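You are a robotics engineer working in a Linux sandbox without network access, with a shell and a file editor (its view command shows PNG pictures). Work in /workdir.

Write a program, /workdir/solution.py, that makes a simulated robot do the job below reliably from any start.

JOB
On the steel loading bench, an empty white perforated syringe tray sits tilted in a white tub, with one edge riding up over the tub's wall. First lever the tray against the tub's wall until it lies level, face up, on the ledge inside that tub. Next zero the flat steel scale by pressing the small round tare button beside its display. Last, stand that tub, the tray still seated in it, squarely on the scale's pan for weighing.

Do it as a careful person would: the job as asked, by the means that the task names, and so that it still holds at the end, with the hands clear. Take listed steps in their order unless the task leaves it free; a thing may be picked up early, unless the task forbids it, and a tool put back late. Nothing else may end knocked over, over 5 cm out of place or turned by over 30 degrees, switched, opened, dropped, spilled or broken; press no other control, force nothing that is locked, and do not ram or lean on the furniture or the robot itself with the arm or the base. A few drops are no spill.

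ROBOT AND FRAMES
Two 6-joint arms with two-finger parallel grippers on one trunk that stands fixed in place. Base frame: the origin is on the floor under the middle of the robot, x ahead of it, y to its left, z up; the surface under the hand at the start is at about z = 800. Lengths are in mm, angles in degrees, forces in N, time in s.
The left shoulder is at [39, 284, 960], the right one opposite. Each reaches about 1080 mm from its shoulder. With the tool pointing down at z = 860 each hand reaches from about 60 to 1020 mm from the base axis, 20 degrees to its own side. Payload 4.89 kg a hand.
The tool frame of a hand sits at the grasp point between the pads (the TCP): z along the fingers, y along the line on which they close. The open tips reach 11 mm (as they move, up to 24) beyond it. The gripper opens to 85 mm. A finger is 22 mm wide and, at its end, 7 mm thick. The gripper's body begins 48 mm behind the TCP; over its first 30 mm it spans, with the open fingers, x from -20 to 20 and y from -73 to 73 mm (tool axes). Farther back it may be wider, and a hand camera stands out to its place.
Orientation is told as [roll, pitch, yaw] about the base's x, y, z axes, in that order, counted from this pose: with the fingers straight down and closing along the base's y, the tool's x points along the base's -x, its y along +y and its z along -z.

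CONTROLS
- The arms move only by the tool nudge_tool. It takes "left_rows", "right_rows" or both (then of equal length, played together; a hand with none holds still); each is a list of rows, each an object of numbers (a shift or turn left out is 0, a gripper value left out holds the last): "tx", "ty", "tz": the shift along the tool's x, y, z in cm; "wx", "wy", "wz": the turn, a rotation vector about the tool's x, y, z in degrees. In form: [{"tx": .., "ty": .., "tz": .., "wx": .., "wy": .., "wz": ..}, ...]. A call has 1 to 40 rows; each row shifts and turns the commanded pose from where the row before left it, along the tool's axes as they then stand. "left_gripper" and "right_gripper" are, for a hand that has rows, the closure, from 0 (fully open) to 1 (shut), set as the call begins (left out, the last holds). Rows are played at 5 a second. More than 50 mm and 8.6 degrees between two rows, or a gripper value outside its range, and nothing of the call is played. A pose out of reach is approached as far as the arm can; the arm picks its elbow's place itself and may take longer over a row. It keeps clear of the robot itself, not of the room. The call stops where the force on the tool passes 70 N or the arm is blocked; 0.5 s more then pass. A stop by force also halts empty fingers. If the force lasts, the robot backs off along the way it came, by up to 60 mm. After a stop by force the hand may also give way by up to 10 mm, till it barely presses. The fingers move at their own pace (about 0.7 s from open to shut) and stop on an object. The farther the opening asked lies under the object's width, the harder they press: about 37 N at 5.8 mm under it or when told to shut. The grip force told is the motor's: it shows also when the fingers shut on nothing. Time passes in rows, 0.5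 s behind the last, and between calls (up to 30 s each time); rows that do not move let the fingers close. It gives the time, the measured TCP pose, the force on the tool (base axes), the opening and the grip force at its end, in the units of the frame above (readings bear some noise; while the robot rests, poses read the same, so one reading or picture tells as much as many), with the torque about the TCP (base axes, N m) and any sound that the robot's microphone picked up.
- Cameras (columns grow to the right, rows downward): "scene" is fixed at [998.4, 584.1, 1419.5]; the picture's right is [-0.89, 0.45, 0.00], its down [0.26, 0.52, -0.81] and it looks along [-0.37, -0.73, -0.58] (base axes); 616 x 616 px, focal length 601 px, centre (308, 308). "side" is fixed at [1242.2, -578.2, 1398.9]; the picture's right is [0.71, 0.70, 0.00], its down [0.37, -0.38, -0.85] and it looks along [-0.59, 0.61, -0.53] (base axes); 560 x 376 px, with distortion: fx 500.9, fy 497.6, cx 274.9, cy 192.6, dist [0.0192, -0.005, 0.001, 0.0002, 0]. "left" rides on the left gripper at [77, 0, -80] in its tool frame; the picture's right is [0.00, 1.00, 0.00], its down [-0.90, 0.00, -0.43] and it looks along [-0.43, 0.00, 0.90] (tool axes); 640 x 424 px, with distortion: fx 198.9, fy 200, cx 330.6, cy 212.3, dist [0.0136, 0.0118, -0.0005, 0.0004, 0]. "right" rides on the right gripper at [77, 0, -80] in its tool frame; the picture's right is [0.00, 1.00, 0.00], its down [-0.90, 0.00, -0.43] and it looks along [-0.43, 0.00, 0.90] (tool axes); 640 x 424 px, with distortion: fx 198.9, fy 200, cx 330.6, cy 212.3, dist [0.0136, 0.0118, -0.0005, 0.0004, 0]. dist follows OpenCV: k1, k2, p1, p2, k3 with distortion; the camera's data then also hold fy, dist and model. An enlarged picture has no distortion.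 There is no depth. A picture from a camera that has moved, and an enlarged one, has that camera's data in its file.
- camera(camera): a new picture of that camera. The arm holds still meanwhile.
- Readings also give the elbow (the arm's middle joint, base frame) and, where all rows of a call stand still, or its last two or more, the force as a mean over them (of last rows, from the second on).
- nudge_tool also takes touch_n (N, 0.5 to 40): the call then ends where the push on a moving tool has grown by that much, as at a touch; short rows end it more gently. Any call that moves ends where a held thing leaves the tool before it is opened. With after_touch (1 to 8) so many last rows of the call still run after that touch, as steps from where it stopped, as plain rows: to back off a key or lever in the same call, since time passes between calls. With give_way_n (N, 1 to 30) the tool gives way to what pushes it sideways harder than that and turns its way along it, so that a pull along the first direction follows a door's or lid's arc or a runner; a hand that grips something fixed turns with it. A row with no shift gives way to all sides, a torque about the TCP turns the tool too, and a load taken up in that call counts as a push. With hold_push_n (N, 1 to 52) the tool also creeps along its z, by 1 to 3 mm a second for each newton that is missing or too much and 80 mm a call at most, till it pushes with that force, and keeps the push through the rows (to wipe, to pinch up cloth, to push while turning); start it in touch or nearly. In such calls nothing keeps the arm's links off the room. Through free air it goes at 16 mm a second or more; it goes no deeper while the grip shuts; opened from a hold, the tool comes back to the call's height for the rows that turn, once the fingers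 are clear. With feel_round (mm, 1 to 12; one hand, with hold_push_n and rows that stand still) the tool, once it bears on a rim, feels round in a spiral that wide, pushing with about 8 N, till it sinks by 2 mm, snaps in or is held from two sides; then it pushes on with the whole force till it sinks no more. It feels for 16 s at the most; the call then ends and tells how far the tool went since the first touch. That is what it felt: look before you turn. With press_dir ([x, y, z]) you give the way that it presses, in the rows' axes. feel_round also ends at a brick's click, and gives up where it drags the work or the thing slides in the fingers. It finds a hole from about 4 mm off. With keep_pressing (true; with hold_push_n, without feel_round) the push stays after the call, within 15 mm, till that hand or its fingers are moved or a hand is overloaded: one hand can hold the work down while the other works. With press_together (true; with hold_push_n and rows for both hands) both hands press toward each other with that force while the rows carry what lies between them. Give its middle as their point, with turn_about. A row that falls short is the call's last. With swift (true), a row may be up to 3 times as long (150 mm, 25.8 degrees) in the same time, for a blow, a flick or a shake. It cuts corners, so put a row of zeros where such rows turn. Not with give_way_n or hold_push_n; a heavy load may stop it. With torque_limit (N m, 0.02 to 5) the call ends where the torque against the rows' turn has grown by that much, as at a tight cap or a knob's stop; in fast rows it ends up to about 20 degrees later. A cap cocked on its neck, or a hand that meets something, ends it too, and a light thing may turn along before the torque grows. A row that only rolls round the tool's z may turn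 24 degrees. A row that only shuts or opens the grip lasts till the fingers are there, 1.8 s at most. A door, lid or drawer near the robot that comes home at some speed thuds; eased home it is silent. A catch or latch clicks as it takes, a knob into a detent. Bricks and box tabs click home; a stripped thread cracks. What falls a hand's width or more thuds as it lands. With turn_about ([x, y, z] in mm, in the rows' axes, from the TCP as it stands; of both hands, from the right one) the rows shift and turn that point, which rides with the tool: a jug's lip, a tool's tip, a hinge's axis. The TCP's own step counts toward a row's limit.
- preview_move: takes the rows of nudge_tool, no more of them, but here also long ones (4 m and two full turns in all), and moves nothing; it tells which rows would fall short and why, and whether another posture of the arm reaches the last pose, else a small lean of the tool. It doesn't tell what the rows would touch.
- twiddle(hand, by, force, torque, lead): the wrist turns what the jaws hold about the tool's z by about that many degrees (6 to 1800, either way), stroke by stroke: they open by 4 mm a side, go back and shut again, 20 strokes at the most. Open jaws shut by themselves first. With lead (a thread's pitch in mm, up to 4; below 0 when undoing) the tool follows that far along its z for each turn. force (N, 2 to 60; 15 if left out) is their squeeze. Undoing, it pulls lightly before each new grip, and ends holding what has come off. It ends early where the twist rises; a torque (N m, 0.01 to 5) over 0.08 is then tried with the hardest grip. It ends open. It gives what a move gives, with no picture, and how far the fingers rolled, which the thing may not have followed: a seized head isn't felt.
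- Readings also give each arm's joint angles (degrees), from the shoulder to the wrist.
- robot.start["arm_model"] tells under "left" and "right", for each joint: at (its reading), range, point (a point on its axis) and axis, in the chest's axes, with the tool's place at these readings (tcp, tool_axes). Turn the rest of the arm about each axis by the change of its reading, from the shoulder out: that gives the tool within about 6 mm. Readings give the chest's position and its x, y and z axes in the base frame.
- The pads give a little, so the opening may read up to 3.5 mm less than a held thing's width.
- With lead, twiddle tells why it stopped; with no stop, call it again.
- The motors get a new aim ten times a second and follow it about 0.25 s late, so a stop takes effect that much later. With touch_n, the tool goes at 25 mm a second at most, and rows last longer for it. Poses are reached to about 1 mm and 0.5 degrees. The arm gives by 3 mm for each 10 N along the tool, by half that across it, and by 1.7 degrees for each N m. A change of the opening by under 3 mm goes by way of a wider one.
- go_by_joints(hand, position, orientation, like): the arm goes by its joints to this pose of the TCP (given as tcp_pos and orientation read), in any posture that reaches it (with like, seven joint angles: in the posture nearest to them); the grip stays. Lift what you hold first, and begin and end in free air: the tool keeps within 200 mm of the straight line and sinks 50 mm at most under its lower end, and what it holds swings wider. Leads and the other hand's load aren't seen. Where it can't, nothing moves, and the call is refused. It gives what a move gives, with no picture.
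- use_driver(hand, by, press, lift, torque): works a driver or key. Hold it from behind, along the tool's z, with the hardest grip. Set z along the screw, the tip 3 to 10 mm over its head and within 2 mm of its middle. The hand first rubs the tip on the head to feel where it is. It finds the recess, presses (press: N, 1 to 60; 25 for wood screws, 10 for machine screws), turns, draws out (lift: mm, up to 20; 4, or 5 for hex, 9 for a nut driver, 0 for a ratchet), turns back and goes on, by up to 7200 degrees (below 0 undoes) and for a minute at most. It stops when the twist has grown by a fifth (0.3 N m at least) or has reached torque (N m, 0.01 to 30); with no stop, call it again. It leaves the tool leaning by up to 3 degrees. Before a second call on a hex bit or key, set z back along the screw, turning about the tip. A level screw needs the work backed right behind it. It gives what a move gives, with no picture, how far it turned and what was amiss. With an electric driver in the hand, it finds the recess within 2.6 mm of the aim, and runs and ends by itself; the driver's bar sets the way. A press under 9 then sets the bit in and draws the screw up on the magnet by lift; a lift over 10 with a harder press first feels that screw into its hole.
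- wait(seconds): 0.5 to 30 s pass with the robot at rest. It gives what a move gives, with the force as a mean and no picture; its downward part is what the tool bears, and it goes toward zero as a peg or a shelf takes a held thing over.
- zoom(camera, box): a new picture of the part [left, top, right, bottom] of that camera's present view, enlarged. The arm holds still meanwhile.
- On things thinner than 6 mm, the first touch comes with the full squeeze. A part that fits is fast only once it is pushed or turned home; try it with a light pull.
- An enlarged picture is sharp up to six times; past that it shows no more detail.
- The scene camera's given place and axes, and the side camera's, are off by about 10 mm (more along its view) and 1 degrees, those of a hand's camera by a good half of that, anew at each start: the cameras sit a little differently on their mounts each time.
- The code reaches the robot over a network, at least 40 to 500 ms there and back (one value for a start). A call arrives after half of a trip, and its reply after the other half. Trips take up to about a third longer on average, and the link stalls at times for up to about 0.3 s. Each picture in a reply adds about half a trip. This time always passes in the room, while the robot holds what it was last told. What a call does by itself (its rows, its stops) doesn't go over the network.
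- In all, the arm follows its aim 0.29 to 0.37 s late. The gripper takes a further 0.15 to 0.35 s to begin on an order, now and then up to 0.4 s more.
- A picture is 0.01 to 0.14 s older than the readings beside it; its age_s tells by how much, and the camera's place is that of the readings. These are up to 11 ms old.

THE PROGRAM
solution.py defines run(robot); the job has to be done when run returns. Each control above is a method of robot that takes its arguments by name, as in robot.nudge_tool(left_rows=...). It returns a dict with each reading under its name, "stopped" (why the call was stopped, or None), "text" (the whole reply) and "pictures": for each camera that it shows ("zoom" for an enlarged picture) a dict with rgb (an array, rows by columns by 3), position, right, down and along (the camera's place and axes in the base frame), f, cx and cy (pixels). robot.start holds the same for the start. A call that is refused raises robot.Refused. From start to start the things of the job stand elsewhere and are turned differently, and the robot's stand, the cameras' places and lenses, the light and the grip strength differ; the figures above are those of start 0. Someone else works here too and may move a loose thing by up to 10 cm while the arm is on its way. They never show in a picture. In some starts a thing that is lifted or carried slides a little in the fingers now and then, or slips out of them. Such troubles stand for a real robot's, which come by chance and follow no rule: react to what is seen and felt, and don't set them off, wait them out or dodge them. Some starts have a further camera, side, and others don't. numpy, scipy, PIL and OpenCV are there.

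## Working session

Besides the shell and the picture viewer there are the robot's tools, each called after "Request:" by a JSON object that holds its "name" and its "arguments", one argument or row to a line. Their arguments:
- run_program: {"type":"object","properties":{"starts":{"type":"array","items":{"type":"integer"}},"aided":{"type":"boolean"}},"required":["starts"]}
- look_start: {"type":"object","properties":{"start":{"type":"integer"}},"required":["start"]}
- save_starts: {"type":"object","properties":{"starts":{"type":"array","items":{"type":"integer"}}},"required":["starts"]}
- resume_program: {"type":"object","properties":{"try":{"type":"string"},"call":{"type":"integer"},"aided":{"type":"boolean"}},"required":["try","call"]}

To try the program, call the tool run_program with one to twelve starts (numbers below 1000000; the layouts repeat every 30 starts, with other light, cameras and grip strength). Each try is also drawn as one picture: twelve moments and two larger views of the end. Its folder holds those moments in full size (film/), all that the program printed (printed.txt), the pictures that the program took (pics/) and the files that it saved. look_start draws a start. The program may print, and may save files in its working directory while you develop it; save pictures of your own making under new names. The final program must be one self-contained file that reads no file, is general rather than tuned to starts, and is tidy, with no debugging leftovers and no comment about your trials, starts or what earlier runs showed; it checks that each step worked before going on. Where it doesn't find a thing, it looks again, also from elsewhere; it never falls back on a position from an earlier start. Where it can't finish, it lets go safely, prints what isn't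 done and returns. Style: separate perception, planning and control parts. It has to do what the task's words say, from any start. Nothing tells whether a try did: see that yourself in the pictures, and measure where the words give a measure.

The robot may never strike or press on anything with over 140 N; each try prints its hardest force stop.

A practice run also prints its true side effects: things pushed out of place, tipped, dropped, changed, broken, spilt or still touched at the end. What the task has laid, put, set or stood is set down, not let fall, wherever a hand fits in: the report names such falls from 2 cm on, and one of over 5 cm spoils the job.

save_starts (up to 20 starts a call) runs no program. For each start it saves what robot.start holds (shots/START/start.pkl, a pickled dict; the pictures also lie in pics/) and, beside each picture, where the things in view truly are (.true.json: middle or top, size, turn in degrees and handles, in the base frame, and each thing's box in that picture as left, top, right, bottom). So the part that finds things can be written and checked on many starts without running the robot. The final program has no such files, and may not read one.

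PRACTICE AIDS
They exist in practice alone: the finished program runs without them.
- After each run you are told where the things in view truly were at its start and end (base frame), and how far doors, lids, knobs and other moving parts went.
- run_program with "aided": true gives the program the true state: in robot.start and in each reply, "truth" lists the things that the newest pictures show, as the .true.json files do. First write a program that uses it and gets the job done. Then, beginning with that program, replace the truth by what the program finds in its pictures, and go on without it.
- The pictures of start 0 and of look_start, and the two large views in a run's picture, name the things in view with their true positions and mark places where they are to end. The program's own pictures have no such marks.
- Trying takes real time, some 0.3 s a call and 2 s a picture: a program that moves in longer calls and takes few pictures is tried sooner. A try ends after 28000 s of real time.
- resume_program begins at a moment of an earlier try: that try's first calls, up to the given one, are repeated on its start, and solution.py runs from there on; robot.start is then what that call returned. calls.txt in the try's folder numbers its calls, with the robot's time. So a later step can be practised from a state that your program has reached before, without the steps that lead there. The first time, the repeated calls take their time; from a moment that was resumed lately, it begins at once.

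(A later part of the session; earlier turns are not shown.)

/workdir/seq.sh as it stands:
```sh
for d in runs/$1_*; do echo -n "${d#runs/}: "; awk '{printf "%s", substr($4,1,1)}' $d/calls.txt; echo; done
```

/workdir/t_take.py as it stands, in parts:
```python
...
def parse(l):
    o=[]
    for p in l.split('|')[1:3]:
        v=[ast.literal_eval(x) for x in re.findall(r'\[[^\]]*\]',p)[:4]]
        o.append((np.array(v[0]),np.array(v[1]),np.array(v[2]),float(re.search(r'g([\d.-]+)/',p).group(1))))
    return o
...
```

Request:
{"name": "run_program", "arguments": {
  "starts": [120000,124021,128042,132063,136084,140105,144126,148147,152168,156189]
}}

```text
start 120000: the program ran to its end; ended at 145 s after 83 calls; force stops 0; side effects: none; picture: runs/039_start120000/film.png
truly, at the start (base frame, mm): empty syringe tray middle [691.0, -113.0, 900.0], turned -116.0 degrees; seat of tub A438 top [653.0, -193.0, 866.0], turned -116.0 degrees; tare button middle [794.0, 38.0, 819.0], slid to -0.0 (shut 0.0, open 2.0); empty syringe tub middle [653.0, -193.0, 848.0], turned -116.0 degrees; kitchen scale pan top [938.0, 116.0, 818.0], turned -90.0 degrees; sponge middle [610.0, 146.0, 816.0]; magnifying glass middle [615.0, 341.0, 809.0], turned -85.0 degrees; batch card middle [730.0, 366.0, 800.0], turned -86.0 degrees
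truly, at the end (base frame, mm): empty syringe tray middle [935.0, 117.0, 893.0], turned -180.0 degrees; seat of tub A438 top [933.0, 118.0, 884.0], turned -180.0 degrees; tare button middle [794.0, 38.0, 819.0], slid to -0.0 (shut 0.0, open 2.0); empty syringe tub middle [933.0, 118.0, 866.0], turned -180.0 degrees; kitchen scale pan top [938.0, 116.0, 818.0], turned -90.0 degrees; tip cap middle [627.0, -634.0, 808.0], turned -87.0 degrees; tip cap middle [627.0, -661.0, 808.0], turned -92.0 degrees; tip cap middle [627.0, -698.0, 808.0], turned -88.0 degrees; sound sample syringe middle [661.0, -632.0, 809.0], turned -87.0 degrees; tip cap middle [627.0, -725.0, 808.0], turned -94.0 degrees; sound sample syringe middle [661.0, -662.0, 809.0], turned -92.0 degrees; wiping cloth middle [678.0, 618.0, 801.0], its own corners [[575.0, 718.0, 803.0], [576.0, 521.0, 801.0], [774.0, 521.0, 801.0], [773.0, 718.0, 802.0]], 100% lying open; steel sample dish middle [660.0, -680.0, 811.0], turned -90.0 degrees; sound sample syringe middle [661.0, -697.0, 809.0], turned -88.0 degrees; cracked sample syringe middle [661.0, -727.0, 809.0], turned -94.0 degrees; magnifying glass middle [615.0, 341.0, 809.0], turned -85.0 degrees
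truly, parts that move: tare button slides from 0 (shut) to 2 (open) mm: -0 at the start, -0 to 1.6 on the way, -0 at the end; spray bottle trigger turns from 0 (shut) to 20 (open) degrees: -0 at the start, -0 to -0 on the way, -0 at the end
The tray is seated, the scale is zeroed and the tub stands on its pan.

start 124021: the program ran to its end; ended at 155 s after 87 calls; force stops 0; side effects: none; picture: runs/039_start124021/film.png
truly, at the start (base frame, mm): empty syringe tray middle [509.0, -246.0, 900.0], turned -2.0 degrees; seat of tub A438 top [598.0, -249.0, 866.0], turned -2.0 degrees; tare button middle [752.0, 42.0, 819.0], slid to -0.0 (shut 0.0, open 2.0); empty syringe tub middle [598.0, -249.0, 848.0], turned -2.0 degrees; kitchen scale pan top [896.0, 120.0, 818.0], turned -90.0 degrees; sponge middle [568.0, 150.0, 816.0]; magnifying glass middle [573.0, 345.0, 809.0], turned -85.0 degrees; tip cap middle [627.0, -683.0, 808.0], turned -87.0 degrees; batch card middle [688.0, 370.0, 800.0], turned -86.0 degrees; sound sample syringe middle [661.0, -682.0, 809.0], turned -87.0 degrees; tip cap middle [627.0, -711.0, 808.0], turned -92.0 degrees; sound sample syringe middle [661.0, -712.0, 809.0], turned -92.0 degrees; bench scale middle [878.0, 120.0, 809.0], turned -90.0 degrees; steel sample dish middle [660.0, -730.0, 811.0], turned -90.0 degrees; ink pad middle [843.0, 340.0, 808.0], turned -90.0 degrees; tip cap middle [627.0, -748.0, 808.0], turned -88.0 degrees
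truly, at the end (base frame, mm): empty syringe tray middle [895.0, 119.0, 893.0], turned 0.0 degrees; seat of tub A438 top [896.0, 119.0, 884.0], turned 0.0 degrees; tare button middle [752.0, 42.0, 819.0], slid to -0.0 (shut 0.0, open 2.0); empty syringe tub middle [896.0, 119.0, 866.0], turned 0.0 degrees; kitchen scale pan top [896.0, 120.0, 818.0], turned -90.0 degrees; tip cap middle [627.0, -683.0, 808.0], turned -87.0 degrees; tip cap middle [627.0, -711.0, 808.0], turned -92.0 degrees; wiping cloth middle [678.0, 568.0, 801.0], its own corners [[575.0, 668.0, 803.0], [576.0, 471.0, 801.0], [774.0, 471.0, 801.0], [773.0, 669.0, 802.0]], 100% lying open; sound sample syringe middle [661.0, -682.0, 809.0], turned -87.0 degrees; tip cap middle [627.0, -748.0, 808.0], turned -88.0 degrees; magnifying glass middle [573.0, 345.0, 809.0], turned -85.0 degrees; sound sample syringe middle [661.0, -712.0, 809.0], turned -92.0 degrees; steel sample dish middle [660.0, -730.0, 811.0], turned -90.0 degrees; tip cap middle [628.0, -774.0, 808.0], turned -94.0 degrees; sound sample syringe middle [661.0, -747.0, 809.0], turned -88.0 degrees
truly, parts that move: tare button slides from 0 (shut) to 2 (open) mm: -0 at the start, -0 to 1.6 on the way, -0 at the end; spray bottle trigger turns from 0 (shut) to 20 (open) degrees: -0 at the start, -0 to -0 on the way, -0 at the end
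The tray is seated, the scale is zeroed and the tub stands on its pan.

start 128042: the program ran to its end; ended at 172 s after 83 calls; force stops 0; side effects: none; picture: runs/039_start128042/film.png
truly, at the start (base frame, mm): empty syringe tray middle [462.0, -168.0, 900.0], turned -32.0 degrees; seat of tub A438 top [537.0, -215.0, 866.0], turned -32.0 degrees; tare button middle [718.0, 92.0, 819.0], slid to -0.0 (shut 0.0, open 2.0); empty syringe tub middle [537.0, -215.0, 848.0], turned -32.0 degrees; kitchen scale pan top [862.0, 170.0, 818.0], turned -90.0 degrees; sponge middle [534.0, 200.0, 816.0]; magnifying glass middle [539.0, 395.0, 809.0], turned -85.0 degrees; bench scale middle [844.0, 170.0, 809.0], turned -90.0 degrees; batch card middle [654.0, 420.0, 800.0], turned -86.0 degrees; ink pad middle [809.0, 390.0, 808.0], turned -90.0 degrees; felt marker middle [815.0, -84.0, 808.0], turned 8.0 degrees
truly, at the end (base frame, mm): empty syringe tray middle [863.0, 169.0, 893.0], turned 0.0 degrees; seat of tub A438 top [865.0, 169.0, 884.0], turned 0.0 degrees; tare button middle [718.0, 92.0, 819.0], slid to -0.0 (shut 0.0, open 2.0); empty syringe tub middle [865.0, 169.0, 866.0], turned 0.0 degrees; kitchen scale pan top [862.0, 170.0, 818.0], turned -90.0 degrees; tip cap middle [577.0, -634.0, 808.0], turned -87.0 degrees; tip cap middle [577.0, -661.0, 808.0], turned -92.0 degrees; sound sample syringe middle [611.0, -632.0, 809.0], turned -87.0 degrees; tip cap middle [577.0, -698.0, 808.0], turned -88.0 degrees; sound sample syringe middle [611.0, -662.0, 809.0], turned -92.0 degrees; magnifying glass middle [539.0, 395.0, 809.0], turned -85.0 degrees; tip cap middle [577.0, -725.0, 808.0], turned -94.0 degrees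; steel sample dish middle [610.0, -680.0, 811.0], turned -90.0 degrees; wiping cloth middle [628.0, 618.0, 801.0], its own corners [[525.0, 718.0, 803.0], [526.0, 521.0, 801.0], [724.0, 521.0, 801.0], [723.0, 718.0, 802.0]], 100% lying open; sound sample syringe middle [611.0, -697.0, 809.0], turned -88.0 degrees; cracked sample syringe middle [611.0, -727.0, 809.0], turned -94.0 degrees
truly, parts that move: tare button slides from 0 (shut) to 2 (open) mm: -0 at the start, -0 to 1.6 on the way, -0 at the end; spray bottle trigger turns from 0 (shut) to 20 (open) degrees: -0 at the start, -0 to -0 on the way, -0 at the end
The tray is seated, the scale is zeroed and the tub stands on its pan.

start 132063: the program ran to its end; ended at 157 s after 89 calls; force stops 0; side effects: none; picture: runs/039_start132063/film.png
truly, at the start (base frame, mm): empty syringe tray middle [608.0, -177.0, 900.0], turned -144.0 degrees; seat of tub A438 top [536.0, -229.0, 866.0], turned -144.0 degrees; tare button middle [829.0, 142.0, 819.0], slid to -0.0 (shut 0.0, open 2.0); empty syringe tub middle [536.0, -229.0, 848.0], turned -144.0 degrees; kitchen scale pan top [973.0, 220.0, 818.0], turned -90.0 degrees; sponge middle [645.0, 250.0, 816.0]; tip cap middle [677.0, -583.0, 808.0], turned -87.0 degrees; sound sample syringe middle [711.0, -582.0, 809.0], turned -87.0 degrees; tip cap middle [677.0, -611.0, 808.0], turned -92.0 degrees; sound sample syringe middle [711.0, -612.0, 809.0], turned -92.0 degrees; tip cap middle [677.0, -648.0, 808.0], turned -88.0 degrees; steel sample dish middle [710.0, -630.0, 811.0], turned -90.0 degrees; magnifying glass middle [650.0, 445.0, 809.0], turned -85.0 degrees
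truly, at the end (base frame, mm): empty syringe tray middle [973.0, 221.0, 893.0], turned 180.0 degrees; seat of tub A438 top [970.0, 219.0, 884.0], turned 180.0 degrees; tare button middle [829.0, 142.0, 819.0], slid to -0.0 (shut 0.0, open 2.0); empty syringe tub middle [970.0, 219.0, 866.0], turned 180.0 degrees; kitchen scale pan top [973.0, 220.0, 818.0], turned -90.0 degrees; tip cap middle [677.0, -583.0, 808.0], turned -87.0 degrees; tip cap middle [677.0, -611.0, 808.0], turned -92.0 degrees; magnifying glass middle [650.0, 445.0, 809.0], turned -85.0 degrees; sound sample syringe middle [711.0, -582.0, 809.0], turned -87.0 degrees; sound sample syringe middle [711.0, -612.0, 809.0], turned -92.0 degrees; steel sample dish middle [710.0, -630.0, 811.0], turned -90.0 degrees; sound sample syringe middle [711.0, -647.0, 809.0], turned -88.0 degrees
truly, parts that move: tare button slides from 0 (shut) to 2 (open) mm: -0 at the start, -0 to 1.6 on the way, -0 at the end
The tray is seated, the scale is zeroed and the tub stands on its pan.

start 136084: the program ran to its end; ended at 153 s after 92 calls; force stops 0; side effects: none; picture: runs/039_start136084/film.png
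truly, at the start (base frame, mm): empty syringe tray middle [562.0, -132.0, 900.0], turned -30.0 degrees; seat of tub A438 top [639.0, -176.0, 866.0], turned -30.0 degrees; tare button middle [793.0, 92.0, 819.0], slid to -0.0 (shut 0.0, open 2.0); empty syringe tub middle [639.0, -176.0, 848.0], turned -30.0 degrees; kitchen scale pan top [937.0, 170.0, 818.0], turned -90.0 degrees; sponge middle [609.0, 200.0, 816.0]; magnifying glass middle [614.0, 395.0, 809.0], turned -85.0 degrees; batch card middle [729.0, 420.0, 800.0], turned -86.0 degrees
truly, at the end (base frame, mm): empty syringe tray middle [938.0, 171.0, 893.0], turned 0.0 degrees; seat of tub A438 top [940.0, 170.0, 884.0], turned 0.0 degrees; tare button middle [793.0, 92.0, 819.0], slid to -0.0 (shut 0.0, open 2.0); empty syringe tub middle [940.0, 170.0, 866.0], turned 0.0 degrees; kitchen scale pan top [937.0, 170.0, 818.0], turned -90.0 degrees; tip cap middle [677.0, -634.0, 808.0], turned -87.0 degrees; tip cap middle [677.0, -661.0, 808.0], turned -92.0 degrees; magnifying glass middle [614.0, 395.0, 809.0], turned -85.0 degrees; tip cap middle [677.0, -698.0, 808.0], turned -88.0 degrees; sound sample syringe middle [711.0, -632.0, 809.0], turned -87.0 degrees; tip cap middle [677.0, -725.0, 808.0], turned -94.0 degrees; sound sample syringe middle [711.0, -662.0, 809.0], turned -92.0 degrees
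truly, parts that move: tare button slides from 0 (shut) to 2 (open) mm: -0 at the start, -0 to 1.6 on the way, -0 at the end
The tray is seated, the scale is zeroed and the tub stands on its pan.

start 140105: the program ran to its end; ended at 147 s after 86 calls; force stops 0; side effects: none; picture: runs/039_start140105/film.png
truly, at the start (base frame, mm): empty syringe tray middle [491.0, -235.0, 900.0], turned 54.0 degrees; seat of tub A438 top [544.0, -163.0, 866.0], turned 54.0 degrees; tare button middle [794.0, -8.0, 819.0], slid to -0.0 (shut 0.0, open 2.0); empty syringe tub middle [544.0, -163.0, 848.0], turned 54.0 degrees; kitchen scale pan top [938.0, 70.0, 818.0], turned -90.0 degrees; sponge middle [610.0, 100.0, 816.0]; magnifying glass middle [615.0, 295.0, 809.0], turned -85.0 degrees; batch card middle [730.0, 320.0, 800.0], turned -86.0 degrees; marker cap middle [872.0, -187.0, 808.0], turned 8.0 degrees; tip cap middle [627.0, -684.0, 808.0], turned -87.0 degrees
truly, at the end (base frame, mm): empty syringe tray middle [941.0, 69.0, 893.0], turned 0.0 degrees; seat of tub A438 top [943.0, 69.0, 884.0], turned 0.0 degrees; tare button middle [794.0, -8.0, 819.0], slid to -0.0 (shut 0.0, open 2.0); empty syringe tub middle [943.0, 69.0, 866.0], turned 0.0 degrees; kitchen scale pan top [938.0, 70.0, 818.0], turned -90.0 degrees; tip cap middle [627.0, -684.0, 808.0], turned -87.0 degrees; tip cap middle [627.0, -711.0, 808.0], turned -92.0 degrees; sound sample syringe middle [661.0, -682.0, 809.0], turned -87.0 degrees; wiping cloth middle [678.0, 568.0, 801.0], its own corners [[575.0, 668.0, 803.0], [576.0, 471.0, 801.0], [774.0, 471.0, 801.0], [773.0, 668.0, 802.0]], 100% lying open; tip cap middle [627.0, -748.0, 808.0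], turned -88.0 degrees; sound sample syringe middle [661.0, -712.0, 809.0], turned -92.0 degrees; steel sample dish middle [660.0, -730.0, 811.0], turned -90.0 degrees; tip cap middle [627.0, -775.0, 808.0], turned -94.0 degrees; sound sample syringe middle [661.0, -747.0, 809.0], turned -88.0 degrees
truly, parts that move: tare button slides from 0 (shut) to 2 (open) mm: -0 at the start, -0 to 1.5 on the way, -0 at the end; spray bottle trigger turns from 0 (shut) to 20 (open) degrees: -0 at the start, -0 to -0 on the way, -0 at the end
The tray is seated, the scale is zeroed and the tub stands on its pan.

start 144126: the program ran to its end; ended at 175 s after 86 calls; force stops 0; side effects: none; picture: runs/039_start144126/film.png
truly, at the start (base frame, mm): empty syringe tray middle [609.0, -350.0, 900.0], turned 3.0 degrees; seat of tub A438 top [698.0, -346.0, 866.0], turned 3.0 degrees; tare button middle [844.0, -8.0, 819.0], slid to -0.0 (shut 0.0, open 2.0); empty syringe tub middle [698.0, -346.0, 848.0], turned 3.0 degrees; kitchen scale pan top [988.0, 70.0, 818.0], turned -90.0 degrees; tip cap middle [677.0, -683.0, 808.0], turned -87.0 degrees; sound sample syringe middle [711.0, -682.0, 809.0], turned -87.0 degrees; tip cap middle [677.0, -711.0, 808.0], turned -92.0 degrees; sponge middle [660.0, 100.0, 816.0]; sound sample syringe middle [711.0, -712.0, 809.0], turned -92.0 degrees; steel sample dish middle [710.0, -730.0, 811.0], turned -90.0 degrees; tip cap middle [677.0, -748.0, 808.0], turned -88.0 degrees; sound sample syringe middle [711.0, -747.0, 809.0], turned -88.0 degrees
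truly, at the end (base frame, mm): empty syringe tray middle [988.0, 70.0, 893.0], turned 0.0 degrees; seat of tub A438 top [990.0, 71.0, 884.0], turned 0.0 degrees; tare button middle [844.0, -8.0, 819.0], slid to -0.0 (shut 0.0, open 2.0); empty syringe tub middle [990.0, 71.0, 866.0], turned 0.0 degrees; kitchen scale pan top [988.0, 70.0, 818.0], turned -90.0 degrees; tip cap middle [677.0, -683.0, 808.0], turned -87.0 degrees; tip cap middle [677.0, -711.0, 808.0], turned -92.0 degrees; wiping cloth middle [728.0, 568.0, 801.0], its own corners [[625.0, 668.0, 803.0], [626.0, 471.0, 801.0], [824.0, 471.0, 801.0], [823.0, 669.0, 802.0]], 100% lying open
truly, parts that move: tare button slides from 0 (shut) to 2 (open) mm: -0 at the start, -0 to 1.6 on the way, -0 at the end; spray bottle trigger turns from 0 (shut) to 20 (open) degrees: -0 at the start, -0 to -0 on the way, -0 at the end
The tray is seated, the scale is zeroed and the tub stands on its pan.

start 148147: the program ran to its end; ended at 148 s after 86 calls; force stops 0; side effects: none; picture: runs/039_start148147/film.png
truly, at the start (base frame, mm): empty syringe tray middle [497.0, -225.0, 900.0], turned -91.0 degrees; seat of tub A438 top [495.0, -314.0, 866.0], turned -91.0 degrees; tare button middle [755.0, 42.0, 819.0], slid to -0.0 (shut 0.0, open 2.0); empty syringe tub middle [495.0, -314.0, 848.0], turned -91.0 degrees; kitchen scale pan top [899.0, 120.0, 818.0], turned -90.0 degrees; sponge middle [571.0, 150.0, 816.0]; magnifying glass middle [576.0, 345.0, 809.0], turned -85.0 degrees; tip cap middle [627.0, -683.0, 808.0], turned -87.0 degrees; sound sample syringe middle [661.0, -682.0, 809.0], turned -87.0 degrees; bench scale middle [881.0, 120.0, 809.0],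 turned -90.0 degrees; tip cap middle [627.0, -711.0, 808.0], turned -92.0 degrees; sound sample syringe middle [661.0, -712.0, 809.0], turned -92.0 degrees
truly, at the end (base frame, mm): empty syringe tray middle [899.0, 121.0, 893.0], turned 0.0 degrees; seat of tub A438 top [902.0, 123.0, 884.0], turned 0.0 degrees; tare button middle [755.0, 42.0, 819.0], slid to -0.0 (shut 0.0, open 2.0); empty syringe tub middle [902.0, 123.0, 866.0], turned 0.0 degrees; kitchen scale pan top [899.0, 120.0, 818.0], turned -90.0 degrees; tip cap middle [627.0, -683.0, 808.0], turned -87.0 degrees; tip cap middle [627.0, -711.0, 808.0], turned -92.0 degrees; wiping cloth middle [678.0, 568.0, 801.0], its own corners [[575.0, 668.0, 803.0], [576.0, 471.0, 801.0], [774.0, 471.0, 801.0], [773.0, 669.0, 802.0]], 100% lying open; sound sample syringe middle [661.0, -682.0, 809.0], turned -87.0 degrees; tip cap middle [627.0, -748.0, 808.0], turned -88.0 degrees; magnifying glass middle [576.0, 345.0, 809.0], turned -85.0 degrees; sound sample syringe middle [661.0, -712.0, 809.0], turned -92.0 degrees; steel sample dish middle [660.0, -730.0, 811.0], turned -90.0 degrees; tip cap middle [628.0, -774.0, 808.0], turned -94.0 degrees; sound sample syringe middle [661.0, -747.0, 809.0], turned -88.0 degrees
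truly, parts that move: tare button slides from 0 (shut) to 2 (open) mm: -0 at the start, -0 to 1.6 on the way, -0 at the end; spray bottle trigger turns from 0 (shut) to 20 (open) degrees: -0 at the start, -0 to -0 on the way, -0 at the end
The tray is seated, the scale is zeroed and the tub stands on its pan.

start 152168: the program ran to its end; ended at 160 s after 89 calls; force stops 0; side effects: none; picture: runs/039_start152168/film.png
truly, at the start (base frame, mm): empty syringe tray middle [425.0, -396.0, 900.0], turned 88.0 degrees; seat of tub A438 top [428.0, -307.0, 866.0], turned 88.0 degrees; tare button middle [749.0, 42.0, 819.0], slid to -0.0 (shut 0.0, open 2.0); empty syringe tub middle [428.0, -307.0, 848.0], turned 88.0 degrees; kitchen scale pan top [893.0, 120.0, 818.0], turned -90.0 degrees; sponge middle [565.0, 150.0, 816.0]; magnifying glass middle [570.0, 345.0, 809.0], turned -85.0 degrees; bench scale middle [875.0, 120.0, 809.0], turned -90.0 degrees; batch card middle [685.0, 370.0, 800.0], turned -86.0 degrees
truly, at the end (base frame, mm): empty syringe tray middle [893.0, 126.0, 893.0], turned 180.0 degrees; seat of tub A438 top [891.0, 124.0, 884.0], turned 180.0 degrees; tare button middle [749.0, 42.0, 819.0], slid to -0.0 (shut 0.0, open 2.0); empty syringe tub middle [891.0, 124.0, 866.0], turned 180.0 degrees; kitchen scale pan top [893.0, 120.0, 818.0], turned -90.0 degrees; tip cap middle [627.0, -683.0, 808.0], turned -87.0 degrees; tip cap middle [627.0, -711.0, 808.0], turned -92.0 degrees; wiping cloth middle [678.0, 568.0, 801.0], its own corners [[575.0, 668.0, 803.0], [576.0, 471.0, 801.0], [774.0, 471.0, 801.0], [773.0, 669.0, 802.0]], 100% lying open; sound sample syringe middle [661.0, -682.0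, 809.0], turned -87.0 degrees; tip cap middle [627.0, -748.0, 808.0], turned -88.0 degrees; magnifying glass middle [570.0, 345.0, 809.0], turned -85.0 degrees; sound sample syringe middle [661.0, -712.0, 809.0], turned -92.0 degrees; steel sample dish middle [660.0, -730.0, 811.0], turned -90.0 degrees; tip cap middle [628.0, -774.0, 808.0], turned -94.0 degrees; sound sample syringe middle [661.0, -747.0, 809.0], turned -88.0 degrees
truly, parts that move: tare button slides from 0 (shut) to 2 (open) mm: -0 at the start, -0 to 1.6 on the way, -0 at the end; right bench drawer slides from 0 (shut) to 340 (open) mm: 0 at the start, 0 to 0 on the way, 0 at the end; spray bottle trigger turns from 0 (shut) to 20 (open) degrees: -0 at the start, -0 to -0 on the way, -0 at the end
The tray is seated, the scale is zeroed and the tub stands on its pan.

start 156189: the program ran to its end; ended at 155 s after 87 calls; force stops 0; side effects: none; picture: runs/039_start156189/film.png
truly, at the start (base frame, mm): empty syringe tray middle [604.0, -144.0, 900.0], turned 159.0 degrees; seat of tub A438 top [521.0, -113.0, 866.0], turned 159.0 degrees; tare button middle [747.0, 92.0, 819.0], slid to -0.0 (shut 0.0, open 2.0); empty syringe tub middle [521.0, -113.0, 848.0], turned 159.0 degrees; kitchen scale pan top [891.0, 170.0, 818.0], turned -90.0 degrees; sponge middle [563.0, 200.0, 816.0]; magnifying glass middle [568.0, 395.0, 809.0], turned -85.0 degrees; batch card middle [683.0, 420.0, 800.0], turned -86.0 degrees; bench scale middle [873.0, 170.0, 809.0], turned -90.0 degrees
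truly, at the end (base frame, mm): empty syringe tray middle [891.0, 167.0, 893.0], turned -179.0 degrees; seat of tub A438 top [891.0, 165.0, 884.0], turned -179.0 degrees; tare button middle [747.0, 92.0, 819.0], slid to -0.0 (shut 0.0, open 2.0); empty syringe tub middle [891.0, 165.0, 866.0], turned -179.0 degrees; kitchen scale pan top [891.0, 170.0, 818.0], turned -90.0 degrees; tip cap middle [627.0, -634.0, 808.0], turned -87.0 degrees; tip cap middle [627.0, -661.0, 808.0], turned -92.0 degrees; magnifying glass middle [568.0, 395.0, 809.0], turned -85.0 degrees; tip cap middle [627.0, -698.0, 808.0], turned -88.0 degrees; sound sample syringe middle [661.0, -632.0, 809.0], turned -87.0 degrees; tip cap middle [627.0, -725.0, 808.0], turned -94.0 degrees; sound sample syringe middle [661.0, -662.0, 809.0], turned -92.0 degrees; steel sample dish middle [660.0, -680.0, 811.0], turned -90.0 degrees; wiping cloth middle [678.0, 618.0, 801.0], its own corners [[575.0, 718.0, 803.0], [576.0, 521.0, 801.0], [774.0, 521.0, 801.0], [773.0, 718.0, 802.0]], 100% lying open; sound sample syringe middle [661.0, -697.0, 809.0], turned -88.0 degrees; cracked sample syringe middle [661.0, -727.0, 809.0], turned -94.0 degrees
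truly, parts that move: tare button slides from 0 (shut) to 2 (open) mm: -0 at the start, -0 to 1.6 on the way, -0 at the end; spray bottle trigger turns from 0 (shut) to 20 (open) degrees: -0 at the start, -0 to -0 on the way, -0 at the end
The tray is seated, the scale is zeroed and the tub stands on its pan.
```

```bash
cd /workdir && sh seq.sh 039; cmp final_v037.py solution.py && echo same
```

```text
039_start120000: cnnzzznnznznnznznzzznznnnnzncznznznnnnnzznnznnznnnnpnzpnzpnzpnzzpnzpnznnnnnnnnnznzn
039_start124021: cnnzzznnznznnznznzzznznnnnzncznznznnnnnzznnznnznnnnpnzpnzpnzpnzzpnzpnzpnznnnnnnnnnnznzn
039_start128042: cnnzzznnznznnznznzzznznnnnzncznznznnnnnzznnznnznnnnpnzpnzpnzpnzzpnzpnznnnnnnnnnznzn
039_start132063: cnnzzznnznznnznznzzznznnnnzncznznznnnnnzznnznnznnnnpnzpnzpnzpnzpnzzpnzpnzpnznnnnnnnnnznzn
039_start136084: cnnzzznnznznnznznzzznznnnnznczcznznznnnnnzznnznnznnnnpnzpnzpnzpnzpnzzzpnzpnzpnznnnnnnnnnznzn
039_start140105: cnnzzznnznznnznznzzznznnnnzncznznznnnnnzznznnznnnnpnzpnzpnzpnzpnzzpnzpnznnnnnnnnnznnzn
039_start144126: cnnzzznnznznnznznzzznznnnnzncznznznnnnnzznznnznnnnpnzpnzpnzpnzpnzzpnzpnznnnnnnnnnznnzn
039_start148147: cnnzzznnznznnznznzzznznnnnzncznznznnnnnzznnznnznnnnpnzpnzpnzpnzpnzzpnzpnznnnnnnnnnznzn
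039_start152168: cnnzzznnznznnznznzzznznnnnzncznznznnnnnzznnznnznnnnpnzpnzpnzpnzpnzpnzzpnzpnznnnnnnnnnznzn
039_start156189: cnnzzznnznznnznznzzznznnnnzncznznznnnnnzznnznnznnnnpnzpnzpnzpnzpnzzpnzpnznnnnnnnnnnznzn
same
```

```bash
cd /workdir && cmp solution.py final_v037.py && echo same && wc -l solution.py && python -c "import ast;ast.parse(open('solution.py').read());print('ok')" && grep -nE "open\(|truth|imwrite|np\.save|pickle" solution.py
```

```text
same
1271 solution.py
ok
```

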